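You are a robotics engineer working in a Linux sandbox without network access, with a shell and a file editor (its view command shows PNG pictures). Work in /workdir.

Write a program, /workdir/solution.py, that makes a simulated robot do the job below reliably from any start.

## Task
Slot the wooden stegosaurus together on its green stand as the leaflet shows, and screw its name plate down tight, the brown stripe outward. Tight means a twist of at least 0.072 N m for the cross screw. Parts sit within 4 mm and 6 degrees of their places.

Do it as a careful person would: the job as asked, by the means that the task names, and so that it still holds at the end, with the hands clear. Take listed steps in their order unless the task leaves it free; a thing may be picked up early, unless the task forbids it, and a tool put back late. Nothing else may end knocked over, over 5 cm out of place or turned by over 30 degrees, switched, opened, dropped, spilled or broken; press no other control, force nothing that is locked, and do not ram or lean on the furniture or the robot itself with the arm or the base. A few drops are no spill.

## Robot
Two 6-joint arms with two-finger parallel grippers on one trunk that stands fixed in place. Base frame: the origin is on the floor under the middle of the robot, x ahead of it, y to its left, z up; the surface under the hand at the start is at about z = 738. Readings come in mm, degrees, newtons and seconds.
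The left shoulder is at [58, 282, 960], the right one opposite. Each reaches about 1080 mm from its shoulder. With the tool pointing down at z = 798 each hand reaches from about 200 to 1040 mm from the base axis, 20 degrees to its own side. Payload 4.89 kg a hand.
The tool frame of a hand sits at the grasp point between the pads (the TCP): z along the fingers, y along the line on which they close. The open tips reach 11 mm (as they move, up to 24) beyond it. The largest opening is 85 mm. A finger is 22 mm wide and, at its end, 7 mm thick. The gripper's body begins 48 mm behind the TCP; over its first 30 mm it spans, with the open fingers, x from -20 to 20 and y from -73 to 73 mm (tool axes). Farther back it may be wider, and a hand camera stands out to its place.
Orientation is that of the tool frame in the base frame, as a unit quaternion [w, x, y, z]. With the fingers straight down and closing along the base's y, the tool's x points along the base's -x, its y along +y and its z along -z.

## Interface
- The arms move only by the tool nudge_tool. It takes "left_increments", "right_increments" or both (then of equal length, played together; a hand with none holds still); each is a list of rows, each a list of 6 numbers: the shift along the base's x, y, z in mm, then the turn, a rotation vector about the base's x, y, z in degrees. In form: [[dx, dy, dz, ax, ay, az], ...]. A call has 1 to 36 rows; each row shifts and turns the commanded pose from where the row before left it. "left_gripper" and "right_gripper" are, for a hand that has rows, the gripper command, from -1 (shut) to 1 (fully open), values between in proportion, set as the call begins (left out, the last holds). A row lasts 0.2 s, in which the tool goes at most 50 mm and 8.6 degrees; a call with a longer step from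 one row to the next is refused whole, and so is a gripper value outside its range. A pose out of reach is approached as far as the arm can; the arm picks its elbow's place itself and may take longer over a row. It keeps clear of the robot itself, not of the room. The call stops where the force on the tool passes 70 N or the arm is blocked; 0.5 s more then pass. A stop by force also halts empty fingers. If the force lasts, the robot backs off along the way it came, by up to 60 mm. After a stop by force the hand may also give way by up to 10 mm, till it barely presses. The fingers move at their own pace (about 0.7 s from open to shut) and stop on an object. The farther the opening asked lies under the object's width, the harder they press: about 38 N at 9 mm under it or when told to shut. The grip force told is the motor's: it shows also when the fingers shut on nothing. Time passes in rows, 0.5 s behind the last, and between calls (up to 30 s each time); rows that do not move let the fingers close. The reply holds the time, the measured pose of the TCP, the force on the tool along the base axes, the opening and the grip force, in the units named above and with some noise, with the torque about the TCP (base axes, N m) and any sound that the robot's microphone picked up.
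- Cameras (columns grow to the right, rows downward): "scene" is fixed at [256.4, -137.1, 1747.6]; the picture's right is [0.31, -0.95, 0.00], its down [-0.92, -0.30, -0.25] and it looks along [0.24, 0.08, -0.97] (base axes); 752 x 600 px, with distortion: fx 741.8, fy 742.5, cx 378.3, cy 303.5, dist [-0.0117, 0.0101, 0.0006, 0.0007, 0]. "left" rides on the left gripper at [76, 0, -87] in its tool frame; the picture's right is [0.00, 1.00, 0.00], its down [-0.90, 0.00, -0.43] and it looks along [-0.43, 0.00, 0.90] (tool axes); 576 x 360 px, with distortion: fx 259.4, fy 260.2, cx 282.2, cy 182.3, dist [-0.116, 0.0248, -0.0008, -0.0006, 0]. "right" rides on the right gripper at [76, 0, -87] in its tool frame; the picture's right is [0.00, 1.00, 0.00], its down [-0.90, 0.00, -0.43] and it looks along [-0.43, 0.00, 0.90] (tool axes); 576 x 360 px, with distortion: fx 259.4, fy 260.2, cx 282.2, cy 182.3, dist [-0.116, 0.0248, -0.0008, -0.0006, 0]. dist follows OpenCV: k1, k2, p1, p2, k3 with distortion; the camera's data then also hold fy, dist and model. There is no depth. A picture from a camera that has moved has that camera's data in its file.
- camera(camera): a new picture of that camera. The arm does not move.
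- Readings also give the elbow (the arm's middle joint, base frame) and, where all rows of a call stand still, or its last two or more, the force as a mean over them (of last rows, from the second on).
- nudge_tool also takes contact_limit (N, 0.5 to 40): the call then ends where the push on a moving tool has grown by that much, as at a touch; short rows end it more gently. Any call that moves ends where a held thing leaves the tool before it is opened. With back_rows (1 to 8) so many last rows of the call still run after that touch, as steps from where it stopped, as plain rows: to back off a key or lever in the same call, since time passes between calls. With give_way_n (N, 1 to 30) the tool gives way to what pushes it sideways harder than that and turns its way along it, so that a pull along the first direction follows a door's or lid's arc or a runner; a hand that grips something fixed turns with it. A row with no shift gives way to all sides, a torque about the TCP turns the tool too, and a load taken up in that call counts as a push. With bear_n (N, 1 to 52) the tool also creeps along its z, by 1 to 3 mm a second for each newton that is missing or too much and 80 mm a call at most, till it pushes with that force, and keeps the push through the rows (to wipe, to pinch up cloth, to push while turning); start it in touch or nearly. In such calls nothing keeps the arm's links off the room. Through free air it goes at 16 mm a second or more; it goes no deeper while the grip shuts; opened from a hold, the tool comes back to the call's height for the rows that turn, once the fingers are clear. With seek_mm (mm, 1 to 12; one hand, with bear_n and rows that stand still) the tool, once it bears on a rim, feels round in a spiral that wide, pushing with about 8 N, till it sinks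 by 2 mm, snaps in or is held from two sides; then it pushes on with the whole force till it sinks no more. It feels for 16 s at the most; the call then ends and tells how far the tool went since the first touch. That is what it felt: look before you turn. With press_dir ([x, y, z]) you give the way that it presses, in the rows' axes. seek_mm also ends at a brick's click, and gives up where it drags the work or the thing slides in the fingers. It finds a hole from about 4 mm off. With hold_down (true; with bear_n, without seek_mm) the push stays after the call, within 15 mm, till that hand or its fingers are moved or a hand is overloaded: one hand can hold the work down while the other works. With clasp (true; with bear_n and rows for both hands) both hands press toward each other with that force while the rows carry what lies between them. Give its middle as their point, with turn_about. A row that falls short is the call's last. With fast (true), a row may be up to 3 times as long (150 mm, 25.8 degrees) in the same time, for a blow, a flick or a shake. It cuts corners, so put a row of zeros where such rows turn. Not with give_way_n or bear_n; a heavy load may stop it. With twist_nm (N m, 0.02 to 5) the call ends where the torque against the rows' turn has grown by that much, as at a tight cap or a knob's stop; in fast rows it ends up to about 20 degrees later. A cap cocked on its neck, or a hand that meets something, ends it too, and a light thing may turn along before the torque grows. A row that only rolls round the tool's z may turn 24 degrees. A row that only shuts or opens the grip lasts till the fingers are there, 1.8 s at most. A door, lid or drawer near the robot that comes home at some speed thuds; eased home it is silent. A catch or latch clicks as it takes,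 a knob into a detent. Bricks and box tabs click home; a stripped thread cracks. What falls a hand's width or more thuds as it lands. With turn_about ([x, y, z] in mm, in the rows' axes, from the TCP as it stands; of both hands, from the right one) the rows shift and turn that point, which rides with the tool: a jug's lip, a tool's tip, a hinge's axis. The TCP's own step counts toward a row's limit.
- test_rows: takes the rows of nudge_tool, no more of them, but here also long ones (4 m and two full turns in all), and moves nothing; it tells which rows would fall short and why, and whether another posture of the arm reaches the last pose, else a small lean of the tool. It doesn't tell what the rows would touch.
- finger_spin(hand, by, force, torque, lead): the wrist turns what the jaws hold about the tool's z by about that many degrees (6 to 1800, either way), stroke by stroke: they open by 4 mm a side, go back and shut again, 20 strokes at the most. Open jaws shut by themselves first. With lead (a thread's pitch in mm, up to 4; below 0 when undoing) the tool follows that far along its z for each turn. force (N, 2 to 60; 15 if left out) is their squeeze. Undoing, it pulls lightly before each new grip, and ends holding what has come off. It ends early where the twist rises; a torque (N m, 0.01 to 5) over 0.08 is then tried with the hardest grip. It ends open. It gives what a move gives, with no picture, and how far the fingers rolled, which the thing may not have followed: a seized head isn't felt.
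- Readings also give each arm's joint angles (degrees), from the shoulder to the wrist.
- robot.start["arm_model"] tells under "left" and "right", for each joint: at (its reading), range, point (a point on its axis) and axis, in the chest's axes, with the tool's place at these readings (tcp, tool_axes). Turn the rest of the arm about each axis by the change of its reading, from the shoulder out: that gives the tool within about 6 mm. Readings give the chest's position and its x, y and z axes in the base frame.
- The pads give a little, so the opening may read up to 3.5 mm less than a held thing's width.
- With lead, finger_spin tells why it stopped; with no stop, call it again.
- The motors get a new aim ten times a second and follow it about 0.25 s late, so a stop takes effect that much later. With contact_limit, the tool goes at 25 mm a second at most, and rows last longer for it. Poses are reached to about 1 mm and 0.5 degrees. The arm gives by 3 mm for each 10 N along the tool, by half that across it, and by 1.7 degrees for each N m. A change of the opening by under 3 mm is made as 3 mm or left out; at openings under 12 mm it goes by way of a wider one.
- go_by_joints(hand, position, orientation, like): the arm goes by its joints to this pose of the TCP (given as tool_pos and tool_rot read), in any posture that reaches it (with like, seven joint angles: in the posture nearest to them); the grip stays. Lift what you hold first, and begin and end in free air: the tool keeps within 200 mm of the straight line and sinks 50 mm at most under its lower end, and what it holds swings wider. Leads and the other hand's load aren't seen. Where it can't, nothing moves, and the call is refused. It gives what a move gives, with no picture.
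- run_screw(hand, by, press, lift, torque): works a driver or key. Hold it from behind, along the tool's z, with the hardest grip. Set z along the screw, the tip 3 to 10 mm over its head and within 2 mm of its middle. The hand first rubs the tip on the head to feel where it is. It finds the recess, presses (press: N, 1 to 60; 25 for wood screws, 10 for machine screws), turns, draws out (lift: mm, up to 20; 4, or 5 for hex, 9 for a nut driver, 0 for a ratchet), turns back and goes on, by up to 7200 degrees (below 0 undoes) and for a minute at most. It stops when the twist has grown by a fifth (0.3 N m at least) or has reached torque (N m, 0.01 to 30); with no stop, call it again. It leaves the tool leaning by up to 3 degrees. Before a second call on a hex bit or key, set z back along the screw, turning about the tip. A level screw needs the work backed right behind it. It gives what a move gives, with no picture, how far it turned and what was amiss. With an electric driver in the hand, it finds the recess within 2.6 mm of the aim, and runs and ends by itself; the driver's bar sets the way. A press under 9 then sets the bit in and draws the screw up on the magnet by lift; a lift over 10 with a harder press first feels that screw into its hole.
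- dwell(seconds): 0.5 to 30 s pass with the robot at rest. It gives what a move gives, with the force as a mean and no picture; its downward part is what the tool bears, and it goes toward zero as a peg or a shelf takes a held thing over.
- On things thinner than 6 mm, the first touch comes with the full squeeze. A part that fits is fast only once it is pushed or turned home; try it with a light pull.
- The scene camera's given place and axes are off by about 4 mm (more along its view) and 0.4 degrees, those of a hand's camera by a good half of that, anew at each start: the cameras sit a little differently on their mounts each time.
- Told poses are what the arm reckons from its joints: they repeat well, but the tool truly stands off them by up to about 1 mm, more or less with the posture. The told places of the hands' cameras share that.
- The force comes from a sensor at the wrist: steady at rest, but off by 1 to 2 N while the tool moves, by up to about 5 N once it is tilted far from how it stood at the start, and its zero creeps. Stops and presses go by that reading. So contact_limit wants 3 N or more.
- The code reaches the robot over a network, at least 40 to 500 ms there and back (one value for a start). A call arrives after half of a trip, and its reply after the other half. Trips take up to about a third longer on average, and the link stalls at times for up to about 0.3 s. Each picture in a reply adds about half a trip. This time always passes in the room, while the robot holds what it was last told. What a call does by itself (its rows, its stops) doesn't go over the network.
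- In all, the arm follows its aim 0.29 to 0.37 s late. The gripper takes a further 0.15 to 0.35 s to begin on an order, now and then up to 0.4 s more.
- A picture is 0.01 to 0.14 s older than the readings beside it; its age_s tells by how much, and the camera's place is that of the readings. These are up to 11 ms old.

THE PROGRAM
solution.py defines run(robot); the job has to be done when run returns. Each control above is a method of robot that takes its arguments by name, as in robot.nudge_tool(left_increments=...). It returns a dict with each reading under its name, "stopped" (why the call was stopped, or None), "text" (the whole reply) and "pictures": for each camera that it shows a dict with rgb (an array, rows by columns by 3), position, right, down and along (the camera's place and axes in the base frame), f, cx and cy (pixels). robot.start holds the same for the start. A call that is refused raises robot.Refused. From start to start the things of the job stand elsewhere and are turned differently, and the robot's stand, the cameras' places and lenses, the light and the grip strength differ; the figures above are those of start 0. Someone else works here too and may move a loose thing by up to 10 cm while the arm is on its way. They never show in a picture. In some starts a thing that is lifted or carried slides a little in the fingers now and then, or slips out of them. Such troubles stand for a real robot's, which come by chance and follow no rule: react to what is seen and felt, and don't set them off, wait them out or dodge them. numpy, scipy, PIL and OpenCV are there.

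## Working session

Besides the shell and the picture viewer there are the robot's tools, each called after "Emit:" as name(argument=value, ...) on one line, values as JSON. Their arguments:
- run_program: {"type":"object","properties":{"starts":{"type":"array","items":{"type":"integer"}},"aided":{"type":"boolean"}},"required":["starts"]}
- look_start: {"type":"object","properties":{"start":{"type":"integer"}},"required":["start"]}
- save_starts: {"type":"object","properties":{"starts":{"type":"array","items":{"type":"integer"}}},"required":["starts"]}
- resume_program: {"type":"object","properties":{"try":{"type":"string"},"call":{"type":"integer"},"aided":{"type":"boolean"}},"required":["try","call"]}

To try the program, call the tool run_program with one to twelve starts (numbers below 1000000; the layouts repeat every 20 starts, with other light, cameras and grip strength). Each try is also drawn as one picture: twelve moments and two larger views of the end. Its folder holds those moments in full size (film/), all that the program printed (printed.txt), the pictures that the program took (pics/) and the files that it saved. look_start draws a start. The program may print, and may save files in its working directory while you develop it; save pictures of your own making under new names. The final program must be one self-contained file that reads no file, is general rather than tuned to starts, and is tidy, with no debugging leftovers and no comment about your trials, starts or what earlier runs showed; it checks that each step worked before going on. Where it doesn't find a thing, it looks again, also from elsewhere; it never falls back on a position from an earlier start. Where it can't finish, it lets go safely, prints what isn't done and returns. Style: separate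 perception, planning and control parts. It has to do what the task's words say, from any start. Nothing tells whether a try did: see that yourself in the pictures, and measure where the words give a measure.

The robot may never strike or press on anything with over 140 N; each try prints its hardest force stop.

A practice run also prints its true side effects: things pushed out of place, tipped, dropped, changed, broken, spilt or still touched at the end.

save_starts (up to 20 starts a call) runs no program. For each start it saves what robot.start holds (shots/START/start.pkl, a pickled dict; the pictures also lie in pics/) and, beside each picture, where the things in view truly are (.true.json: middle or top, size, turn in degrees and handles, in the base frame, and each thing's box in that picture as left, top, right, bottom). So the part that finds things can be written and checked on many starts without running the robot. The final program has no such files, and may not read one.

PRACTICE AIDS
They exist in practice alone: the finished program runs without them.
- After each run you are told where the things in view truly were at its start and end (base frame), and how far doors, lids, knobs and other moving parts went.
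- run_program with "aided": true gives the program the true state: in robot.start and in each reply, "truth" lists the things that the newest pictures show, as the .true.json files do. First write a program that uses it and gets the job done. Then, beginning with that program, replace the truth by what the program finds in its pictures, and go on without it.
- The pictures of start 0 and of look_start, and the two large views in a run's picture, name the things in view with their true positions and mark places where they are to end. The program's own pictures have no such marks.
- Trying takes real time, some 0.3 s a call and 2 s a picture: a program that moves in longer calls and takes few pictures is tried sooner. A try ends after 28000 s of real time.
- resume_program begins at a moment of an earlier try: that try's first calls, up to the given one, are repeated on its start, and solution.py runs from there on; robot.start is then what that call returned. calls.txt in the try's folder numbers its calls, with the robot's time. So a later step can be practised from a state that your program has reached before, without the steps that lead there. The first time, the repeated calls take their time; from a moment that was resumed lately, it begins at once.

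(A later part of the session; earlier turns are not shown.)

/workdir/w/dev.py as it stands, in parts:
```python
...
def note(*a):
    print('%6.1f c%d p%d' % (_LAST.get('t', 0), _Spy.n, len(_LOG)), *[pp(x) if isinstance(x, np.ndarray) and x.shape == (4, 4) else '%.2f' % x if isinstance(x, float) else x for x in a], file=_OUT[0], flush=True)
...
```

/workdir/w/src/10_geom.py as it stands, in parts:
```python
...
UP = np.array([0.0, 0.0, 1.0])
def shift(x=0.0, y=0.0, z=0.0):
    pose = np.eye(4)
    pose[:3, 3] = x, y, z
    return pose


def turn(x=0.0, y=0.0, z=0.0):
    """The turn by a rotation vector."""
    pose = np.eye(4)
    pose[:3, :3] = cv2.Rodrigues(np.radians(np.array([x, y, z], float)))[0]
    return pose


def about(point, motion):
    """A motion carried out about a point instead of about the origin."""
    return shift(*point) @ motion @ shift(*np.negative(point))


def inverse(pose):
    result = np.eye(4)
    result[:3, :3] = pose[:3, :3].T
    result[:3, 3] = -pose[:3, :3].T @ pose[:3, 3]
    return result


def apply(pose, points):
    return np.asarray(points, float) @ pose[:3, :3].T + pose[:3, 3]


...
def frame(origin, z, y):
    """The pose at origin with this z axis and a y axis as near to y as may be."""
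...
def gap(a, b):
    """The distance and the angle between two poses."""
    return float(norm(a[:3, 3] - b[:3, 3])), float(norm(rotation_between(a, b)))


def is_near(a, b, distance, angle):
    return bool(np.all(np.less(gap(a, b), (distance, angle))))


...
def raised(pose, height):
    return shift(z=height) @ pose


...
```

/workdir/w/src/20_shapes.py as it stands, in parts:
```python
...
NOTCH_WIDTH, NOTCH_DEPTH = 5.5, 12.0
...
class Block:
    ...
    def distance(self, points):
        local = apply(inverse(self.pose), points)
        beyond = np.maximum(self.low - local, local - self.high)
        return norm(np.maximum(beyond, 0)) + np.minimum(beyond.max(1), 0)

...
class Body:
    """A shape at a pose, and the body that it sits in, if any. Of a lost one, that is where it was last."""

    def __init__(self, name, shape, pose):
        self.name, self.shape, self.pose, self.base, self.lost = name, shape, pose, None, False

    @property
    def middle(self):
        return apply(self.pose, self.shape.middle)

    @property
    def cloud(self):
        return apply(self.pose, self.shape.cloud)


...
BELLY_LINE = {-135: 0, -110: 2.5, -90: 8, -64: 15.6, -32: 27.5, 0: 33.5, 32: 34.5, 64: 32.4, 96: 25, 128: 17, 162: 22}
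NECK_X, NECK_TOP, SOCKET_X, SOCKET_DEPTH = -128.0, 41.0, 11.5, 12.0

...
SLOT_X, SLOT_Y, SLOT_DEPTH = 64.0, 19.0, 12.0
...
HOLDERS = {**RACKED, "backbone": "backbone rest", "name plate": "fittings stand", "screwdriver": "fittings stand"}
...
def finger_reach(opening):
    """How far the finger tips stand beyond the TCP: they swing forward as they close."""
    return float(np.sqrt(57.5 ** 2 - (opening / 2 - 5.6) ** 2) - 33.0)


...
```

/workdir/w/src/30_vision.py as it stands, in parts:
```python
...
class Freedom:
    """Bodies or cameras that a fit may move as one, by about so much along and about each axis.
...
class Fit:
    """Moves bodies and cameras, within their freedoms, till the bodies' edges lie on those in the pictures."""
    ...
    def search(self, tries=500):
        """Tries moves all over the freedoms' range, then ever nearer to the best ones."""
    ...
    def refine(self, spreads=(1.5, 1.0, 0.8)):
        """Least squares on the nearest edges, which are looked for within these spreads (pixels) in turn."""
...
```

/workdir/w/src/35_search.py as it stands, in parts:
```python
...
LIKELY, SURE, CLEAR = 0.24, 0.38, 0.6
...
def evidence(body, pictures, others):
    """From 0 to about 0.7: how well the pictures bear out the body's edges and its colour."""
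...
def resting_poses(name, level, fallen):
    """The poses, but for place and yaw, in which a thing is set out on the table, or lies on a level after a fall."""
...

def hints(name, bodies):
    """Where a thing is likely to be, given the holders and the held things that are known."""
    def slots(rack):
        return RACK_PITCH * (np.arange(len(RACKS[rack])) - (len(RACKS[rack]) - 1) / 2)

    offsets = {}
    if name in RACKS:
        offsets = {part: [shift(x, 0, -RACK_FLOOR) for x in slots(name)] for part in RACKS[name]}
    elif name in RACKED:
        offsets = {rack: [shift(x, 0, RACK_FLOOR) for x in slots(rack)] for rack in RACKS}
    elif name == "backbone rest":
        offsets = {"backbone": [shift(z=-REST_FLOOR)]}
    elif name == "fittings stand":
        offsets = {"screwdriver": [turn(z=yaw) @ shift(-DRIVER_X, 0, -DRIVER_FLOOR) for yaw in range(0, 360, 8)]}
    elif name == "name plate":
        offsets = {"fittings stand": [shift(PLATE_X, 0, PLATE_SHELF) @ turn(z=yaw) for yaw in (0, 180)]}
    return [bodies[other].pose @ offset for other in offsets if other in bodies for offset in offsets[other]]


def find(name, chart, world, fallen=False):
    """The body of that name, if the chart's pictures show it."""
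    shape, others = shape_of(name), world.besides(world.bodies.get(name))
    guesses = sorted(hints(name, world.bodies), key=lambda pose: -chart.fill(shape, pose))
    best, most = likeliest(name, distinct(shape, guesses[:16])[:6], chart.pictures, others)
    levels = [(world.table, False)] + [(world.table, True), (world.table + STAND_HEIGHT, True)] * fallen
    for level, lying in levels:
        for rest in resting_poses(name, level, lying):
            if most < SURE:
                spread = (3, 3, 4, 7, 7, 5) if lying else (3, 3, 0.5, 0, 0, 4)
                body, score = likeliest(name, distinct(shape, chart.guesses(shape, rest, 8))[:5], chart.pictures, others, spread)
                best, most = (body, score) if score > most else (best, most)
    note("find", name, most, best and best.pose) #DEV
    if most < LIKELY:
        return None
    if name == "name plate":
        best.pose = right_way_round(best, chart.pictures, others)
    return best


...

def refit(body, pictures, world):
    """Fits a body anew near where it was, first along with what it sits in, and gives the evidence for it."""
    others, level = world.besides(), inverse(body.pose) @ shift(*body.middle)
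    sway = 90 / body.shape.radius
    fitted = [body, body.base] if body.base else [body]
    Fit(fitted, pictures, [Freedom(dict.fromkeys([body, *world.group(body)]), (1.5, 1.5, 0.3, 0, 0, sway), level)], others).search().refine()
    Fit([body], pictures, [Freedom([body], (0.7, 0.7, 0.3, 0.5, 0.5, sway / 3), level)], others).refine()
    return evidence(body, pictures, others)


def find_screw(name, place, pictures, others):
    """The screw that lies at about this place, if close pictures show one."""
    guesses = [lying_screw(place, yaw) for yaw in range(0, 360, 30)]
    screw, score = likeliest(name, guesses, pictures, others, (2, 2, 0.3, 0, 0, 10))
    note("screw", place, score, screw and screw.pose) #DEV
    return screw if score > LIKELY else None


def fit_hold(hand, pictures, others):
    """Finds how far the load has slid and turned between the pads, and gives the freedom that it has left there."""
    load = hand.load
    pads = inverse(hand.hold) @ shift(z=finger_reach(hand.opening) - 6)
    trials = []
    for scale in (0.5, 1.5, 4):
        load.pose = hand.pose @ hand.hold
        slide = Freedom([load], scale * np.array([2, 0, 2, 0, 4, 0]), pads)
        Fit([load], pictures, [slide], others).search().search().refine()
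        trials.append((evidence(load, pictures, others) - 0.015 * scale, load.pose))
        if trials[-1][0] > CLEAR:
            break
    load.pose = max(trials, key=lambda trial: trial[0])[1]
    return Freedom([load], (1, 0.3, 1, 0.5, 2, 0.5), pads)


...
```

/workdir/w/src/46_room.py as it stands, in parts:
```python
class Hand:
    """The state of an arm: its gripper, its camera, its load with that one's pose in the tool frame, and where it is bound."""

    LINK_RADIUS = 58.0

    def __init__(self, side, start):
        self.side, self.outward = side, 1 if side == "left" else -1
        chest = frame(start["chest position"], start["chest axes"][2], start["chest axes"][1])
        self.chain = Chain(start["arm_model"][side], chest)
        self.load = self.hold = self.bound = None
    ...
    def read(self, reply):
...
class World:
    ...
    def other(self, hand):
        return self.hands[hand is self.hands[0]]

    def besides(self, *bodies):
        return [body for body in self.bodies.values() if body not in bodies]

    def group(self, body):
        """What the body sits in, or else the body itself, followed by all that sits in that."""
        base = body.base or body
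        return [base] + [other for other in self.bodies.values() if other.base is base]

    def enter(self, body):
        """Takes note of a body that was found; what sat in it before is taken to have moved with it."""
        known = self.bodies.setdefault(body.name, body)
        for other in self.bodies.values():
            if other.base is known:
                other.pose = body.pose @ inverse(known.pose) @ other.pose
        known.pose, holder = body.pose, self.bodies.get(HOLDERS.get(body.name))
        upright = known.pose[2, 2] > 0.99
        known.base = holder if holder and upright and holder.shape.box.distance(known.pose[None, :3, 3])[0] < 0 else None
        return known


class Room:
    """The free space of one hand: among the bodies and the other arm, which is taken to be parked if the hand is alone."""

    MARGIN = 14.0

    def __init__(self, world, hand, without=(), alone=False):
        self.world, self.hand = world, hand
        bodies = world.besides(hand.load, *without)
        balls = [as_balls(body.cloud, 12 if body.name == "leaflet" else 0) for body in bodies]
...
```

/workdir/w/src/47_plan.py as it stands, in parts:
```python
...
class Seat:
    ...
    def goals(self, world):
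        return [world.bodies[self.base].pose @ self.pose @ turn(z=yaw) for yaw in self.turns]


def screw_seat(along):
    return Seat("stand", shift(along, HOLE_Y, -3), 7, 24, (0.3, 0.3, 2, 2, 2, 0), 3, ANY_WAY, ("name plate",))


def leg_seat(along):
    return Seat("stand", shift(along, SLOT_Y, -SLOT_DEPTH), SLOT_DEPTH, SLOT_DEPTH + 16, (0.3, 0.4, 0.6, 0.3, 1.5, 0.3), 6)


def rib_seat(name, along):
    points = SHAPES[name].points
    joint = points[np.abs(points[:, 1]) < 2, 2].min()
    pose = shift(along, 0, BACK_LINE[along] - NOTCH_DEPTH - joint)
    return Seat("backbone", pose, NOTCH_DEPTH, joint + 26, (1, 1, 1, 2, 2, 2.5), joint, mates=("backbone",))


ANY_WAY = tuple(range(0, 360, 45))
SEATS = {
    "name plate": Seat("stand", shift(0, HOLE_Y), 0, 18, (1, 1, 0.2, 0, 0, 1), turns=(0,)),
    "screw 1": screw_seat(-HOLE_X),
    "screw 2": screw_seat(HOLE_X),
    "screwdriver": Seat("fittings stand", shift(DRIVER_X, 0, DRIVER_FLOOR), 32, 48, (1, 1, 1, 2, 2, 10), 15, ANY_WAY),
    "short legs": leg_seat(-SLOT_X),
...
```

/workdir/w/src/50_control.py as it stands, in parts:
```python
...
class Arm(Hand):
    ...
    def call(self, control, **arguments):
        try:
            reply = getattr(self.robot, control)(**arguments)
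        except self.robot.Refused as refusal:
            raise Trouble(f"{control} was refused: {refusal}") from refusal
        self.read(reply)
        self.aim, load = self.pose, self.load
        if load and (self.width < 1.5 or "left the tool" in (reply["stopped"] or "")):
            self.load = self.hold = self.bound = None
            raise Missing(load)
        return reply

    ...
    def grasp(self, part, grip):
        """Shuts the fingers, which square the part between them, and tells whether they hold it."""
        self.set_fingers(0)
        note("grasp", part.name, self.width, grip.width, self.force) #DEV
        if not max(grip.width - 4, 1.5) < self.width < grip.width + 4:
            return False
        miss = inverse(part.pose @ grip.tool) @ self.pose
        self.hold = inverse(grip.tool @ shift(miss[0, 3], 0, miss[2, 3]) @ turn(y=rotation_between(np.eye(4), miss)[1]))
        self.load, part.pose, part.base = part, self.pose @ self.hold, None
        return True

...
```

```bash
cd /workdir/w
cat > ed.py <<'E'
"""ed helper: sub(file, old, new) ; cut(file, start, end, new) replaces from start up to (not including) end"""
import glob
def _f(n): return glob.glob('/workdir/w/src/%s*'%n)[0] if n[0].isdigit() else '/workdir/w/'+n
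def sub(n,a,b):
    s=open(_f(n)).read(); assert s.count(a)==1,(n,a,s.count(a)); open(_f(n),'w').write(s.replace(a,b))
def cut(n,a,e,b):
    s=open(_f(n)).read(); assert s.count(a)==1,(n,a,s.count(a)); i=s.index(a); j=s.index(e,i+1) if e else len(s); open(_f(n),'w').write(s[:i]+b+s[j:])
E
python - <<'E'
from ed import *
sub('20','''    @property
    def middle(self):
        return apply(self.pose, self.shape.middle)
''','''    @property
    def root(self):
        return self.base.root if self.base else self

    @property
    def middle(self):
        return apply(self.pose, self.shape.middle)
''')
sub('20','-128.0, 41.0, 11.5, 12.0','-128.0, 41.0, 11.5, 10.0')
cut('46','    def group(self, body):','class Room','''    def group(self, body):
        """The body, followed by all that it bears."""
        return [body] + [rider for other in self.bodies.values() if other.base is body for rider in self.group(other)]

    def move(self, body, pose):
        motion = pose @ inverse(body.pose)
        for member in self.group(body):
            moved = motion @ member.pose
            member.pose = frame(moved[:3, 3], moved[:3, 2], moved[:3, 1])

    def enter(self, body):
        """Takes note of a body that was found and of what it sits in; what it bore is taken to have moved with it."""
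        known = self.bodies.setdefault(body.name, body)
        self.move(known, body.pose)
        known.base, known.lost = None, False
        holder, seat = self.bodies.get(HOLDERS.get(body.name)), SEATS.get(body.name)
        if holder and known.pose[2, 2] > 0.99 and holder.shape.box.moved(holder.pose).distance([known.pose[:3, 3]])[0] < 0:
            known.base = holder
        elif seat and seat.is_ready(self) and seat.has_entered(self, known):
            known.base = self.bodies[seat.base]
        return known


''')
cut('35','def refit(','def find_screw','''def refit(body, pictures, world):
    """Fits a body anew near where it was, first along with what it sits in, and gives the evidence for it."""
    others, level = world.besides(), inverse(body.pose) @ shift(*body.middle)
    sway = 90 / body.shape.radius
    together = Freedom(dict.fromkeys([body, *world.group(body.root)]), (1.5, 1.5, 0.3, 0, 0, sway), level)
    Fit(list(dict.fromkeys([body, body.root])), pictures, [together], others).search().refine()
    Fit([body], pictures, [Freedom([body], (0.7, 0.7, 0.3, 0.5, 0.5, sway / 3), level)], others).refine()
    return evidence(body, pictures, others)


''')
cut('35','def fit_hold(',None,'''def fit_hold(hand, pictures, world):
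    """Finds how far the load has slid and turned between the pads, and gives the freedom that it has left there."""
    load, others, gripped = hand.load, world.besides(), hand.pose @ hand.gripped
    pads = inverse(hand.gripped) @ shift(z=finger_reach(hand.opening) - 6)
    trials = []
    for scale in (0.5, 1.5, 4):
        load.pose = gripped
        slide = Freedom([load], scale * np.array([2, 0, 2, 0, 4, 0]), pads)
        Fit([load], pictures, [slide], others).search().search().refine()
        trials.append((evidence(load, pictures, others) - 0.015 * scale, load.pose))
        if trials[-1][0] > CLEAR:
            break
    load.pose = max(trials, key=lambda trial: trial[0])[1]
    if not is_near(load.pose, gripped, 2.5, 3):
        hand.gripped = inverse(hand.pose) @ load.pose
    return Freedom([load], (1, 0.3, 1, 0.5, 2, 0.5), pads)


def fit_root(root, own, watching, world):
    """Fits a body that stands on the table, as a hand's own pictures have it; gives the freedoms left."""
    pictures, group, others = own + watching, world.group(root), world.besides()
    height = resting_poses(root.name, world.table, False)[0][2, 3]
    world.move(root, frame([*root.pose[:2, 3], height], UP, root.pose[:3, 1]))
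    for scale in (1, 2.5):
        Fit([root], pictures, [Freedom(group, scale * np.array([2, 2, 0.3, 0, 0, 1]))], others).search().refine((1.5,))
        if evidence(root, pictures, others) > SURE:
            break
    freedoms = [Freedom(group, (1.5, 1.5, 1, 0.2, 0.2, 0.7))] + [Freedom([p], (1, 1, 1, 0.3, 0.3, 0.3)) for p in watching]
    Fit([root], pictures, freedoms, others).refine((2, 1.2))
    return freedoms


def fit_play(part, pictures, world):
    """Fits a part within the play that it has in its seat, be it home or not, and gives that freedom."""
    seat, group, others = SEATS[part.name], world.group(part), world.besides()
    play, home = Freedom(group, seat.play, shift(z=seat.joint)), seat.nearest(world, part)
    starts = [home, part.pose] + [raised(home, height) for height in np.arange(3, min(seat.depth, NOTCH_DEPTH) + 1, 3)]
    if part.name == "backbone":
        starts += [home @ about((side * SLOT_X, 0, seat.joint), turn(y=side * angle)) for angle in (1.5, 3, 5) for side in (1, -1)]
    trials = []
    for pose in starts:
        world.move(part, pose)
        Fit([part], pictures, [play], others).search().refine((1.2,))
        trials.append((evidence(part, pictures, others) - 0.025 * bool(trials), part.pose))
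        if trials[-1][0] > CLEAR:
            break
    world.move(part, max(trials, key=lambda trial: trial[0])[1])
    return play


def sight_in(hand, own, watching, root, loose, world):
    """Fits what the hand holds, the body that it is bound for and some loose parts on that, all in one."""
    freedoms = fit_root(root, own, watching, world)
    freedoms.append(fit_hold(hand, own + watching, world))
    freedoms += [fit_play(part, own + watching, world) for part in loose]
    Fit([hand.load, root, *loose], own + watching, freedoms, world.besides()).refine((1.2, 0.8, 0.7))
    note("  sighted", inverse(hand.pose @ hand.hold) @ hand.load.pose, np.array([evidence(b, [p], world.besides()) for b in (hand.load, root, *loose) for p in own + watching]), *[inverse(SEATS[b.name].nearest(world, b)) @ b.pose for b in loose]) #DEV
    hand.hold = inverse(hand.pose) @ hand.load.pose


def sight_offer(giver, own, taking, world):
    """Fits what a hand offers, as the picture of the hand that is to take it has it."""
    load = giver.load
    slide = fit_hold(giver, [own], world)
    stand_off = Freedom([load, own], (1, 1, 1, 0.3, 0.3, 0.3), inverse(giver.hold))
    Fit([load], [own, taking], [slide, stand_off], world.besides()).search().refine()
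    note("  offered", inverse(giver.pose @ giver.hold) @ load.pose, np.array([evidence(load, [p], world.besides()) for p in (own, taking)])) #DEV
''')
sub('46','self.load = self.hold = self.bound = None','self.load = self.hold = self.gripped = self.bound = None')
sub('46','''"""The state of an arm: its gripper, its camera, its load with that one's pose in the tool frame, and where it is bound."""''','''"""The state of an arm: its gripper, its camera, its load and the pose that it is bound for.

    Hold is the load's pose in the tool frame as last seen, and gripped the one that it had when it was taken or last slid.
    """''')
sub('50','''        self.load, part.pose, part.base = part, self.pose @ self.hold, None''','''        self.load, self.gripped, part.pose, part.base = part, self.hold, self.pose @ self.hold, None''')
cut('35','def hints(name, bodies):','    def slots','''def hints(name, world):
    """Where a thing is likely to be, given its seat and the holders and the held things that are known."""
''')
sub('35','''    return [bodies[other].pose @ offset for other in offsets if other in bodies for offset in offsets[other]]''','''    if name in SEATS and SEATS[name].is_ready(world):
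        offsets[SEATS[name].base] = [raised(SEATS[name].pose, share * SEATS[name].depth) for share in (0, 0.8)]
    return [world.bodies[other].pose @ offset for other in offsets if other in world.bodies for offset in offsets[other]]''')
sub('35','hints(name, world.bodies)','hints(name, world)')
sub('47','''        return [world.bodies[self.base].pose @ self.pose @ turn(z=yaw) for yaw in self.turns]
''','''        return [world.bodies[self.base].pose @ self.pose @ turn(z=yaw) for yaw in self.turns]

    def nearest(self, world, part):
        goal = min(self.goals(world), key=lambda pose: gap(pose, part.pose)[1])
        return frame(goal[:3, 3], goal[:3, 2], part.pose[:3, 1]) if self.turns == ANY_WAY else goal

    def is_ready(self, world):
        base = world.bodies.get(self.base)
        return bool(base) and (base.name not in SEATS or base.root.name == "stand")

    def has_entered(self, world, part):
        miss = inverse(self.nearest(world, part)) @ part.pose
        x, y, z = apply(miss, self.joint * UP) - self.joint * UP
        return np.hypot(x, y) < 5 and -5 < z < self.depth + 1 and miss[2, 2] > 0.98 and miss[0, 0] > 0.98

    def height(self, world, part):
        """How far the part stands above its place, at the worse of its joints."""
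        joints = np.array([(x, 0, self.joint) for x in ((-SLOT_X, SLOT_X) if part.name == "backbone" else (0,))])
        return float((apply(inverse(self.nearest(world, part)) @ part.pose, joints) - joints)[:, 2].max())
''')
E
grep -n "holder.shape.box" src/*.py; sed -n 1,50p $(ls t2[0-2].py t19.py | head -1) | cut -c1-180 | head -20; ls ../shots/0 ../shots/0/pics
```

```text
src/46_room.py:95:        if holder and known.pose[2, 2] > 0.99 and holder.shape.box.moved(holder.pose).distance([known.pose[:3, 3]])[0] < 0:
from lib import *
L=log('018_start6')
ims=[]
for i in (20,21,23,26):
    l=L[i];p=mkpic(l);T=l['bodies']['short legs']
    a=np.arange(-35,35,.1);b=np.arange(30,-12,-.1)
    side=np.sign(apply(inverse(T),p.eye)[0])
    P=apply(T,np.dstack([np.full((len(b),len(a)),2.5*side),*np.meshgrid(a,b)]))
    im=np.clip(sample(p.rgb,p.project(P))*1.6,0,255).astype(np.uint8)
    for y in(-27,-13,13,27): im[::6,int((y+35)*10)]=255
    im[300,::6]=255
    if l['h']=='left': ims.append(im)
for i in (2,3,12,13,22,24):
    l=L[i];p=mkpic(l,L[22]['corr']);T=L[22]['bodies']['stand']
    a=np.arange(-35,35,.1);b=np.arange(-7,7,.1)
    A,B=np.meshgrid(a,b)
    P=apply(T,np.dstack([B+64,A+17,0*A]))
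    im=np.clip(sample(p.rgb,p.project(P))*1.6,0,255).astype(np.uint8)
    g=im[:,:,1].astype(float)
    for prof in (g[:,200:500].mean(1),g[60:80].mean(0)):
../shots/0:
pics
start.pkl

../shots/0/pics:
000_left.json
000_left.png
000_left.true.json
000_right.json
000_right.png
000_right.true.json
000_scene.json
000_scene.png
000_scene.true.json
```

Emit:
save_starts(starts=[40,41,42,43,44,45,46,47,48,49,50,51,52,53,54,55,56,57,58,59])

```text
shots/40: start.pkl, pics/000_scene.true.json, pics/000_right.true.json, pics/000_left.true.json
shots/41: start.pkl, pics/000_scene.true.json, pics/000_right.true.json, pics/000_left.true.json
shots/42: start.pkl, pics/000_scene.true.json, pics/000_right.true.json, pics/000_left.true.json
shots/43: start.pkl, pics/000_scene.true.json, pics/000_right.true.json, pics/000_left.true.json
shots/44: start.pkl, pics/000_scene.true.json, pics/000_right.true.json, pics/000_left.true.json
shots/45: start.pkl, pics/000_scene.true.json, pics/000_right.true.json, pics/000_left.true.json
shots/46: start.pkl, pics/000_scene.true.json, pics/000_right.true.json, pics/000_left.true.json
shots/47: start.pkl, pics/000_scene.true.json, pics/000_right.true.json, pics/000_left.true.json
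shots/48: start.pkl, pics/000_scene.true.json, pics/000_right.true.json, pics/000_left.true.json
shots/49: start.pkl, pics/000_scene.true.json, pics/000_right.true.json, pics/000_left.true.json
shots/50: start.pkl, pics/000_scene.true.json, pics/000_right.true.json, pics/000_left.true.json
shots/51: start.pkl, pics/000_scene.true.json, pics/000_right.true.json, pics/000_left.true.json
shots/52: start.pkl, pics/000_scene.true.json, pics/000_right.true.json, pics/000_left.true.json
shots/53: start.pkl, pics/000_scene.true.json, pics/000_right.true.json, pics/000_left.true.json
shots/54: start.pkl, pics/000_scene.true.json, pics/000_right.true.json, pics/000_left.true.json
shots/55: start.pkl, pics/000_scene.true.json, pics/000_right.true.json, pics/000_left.true.json
shots/56: start.pkl, pics/000_scene.true.json, pics/000_right.true.json, pics/000_left.true.json
shots/57: start.pkl, pics/000_scene.true.json, pics/000_right.true.json, pics/000_left.true.json
shots/58: start.pkl, pics/000_scene.true.json, pics/000_right.true.json, pics/000_left.true.json
shots/59: start.pkl, pics/000_scene.true.json, pics/000_right.true.json, pics/000_left.true.json
```

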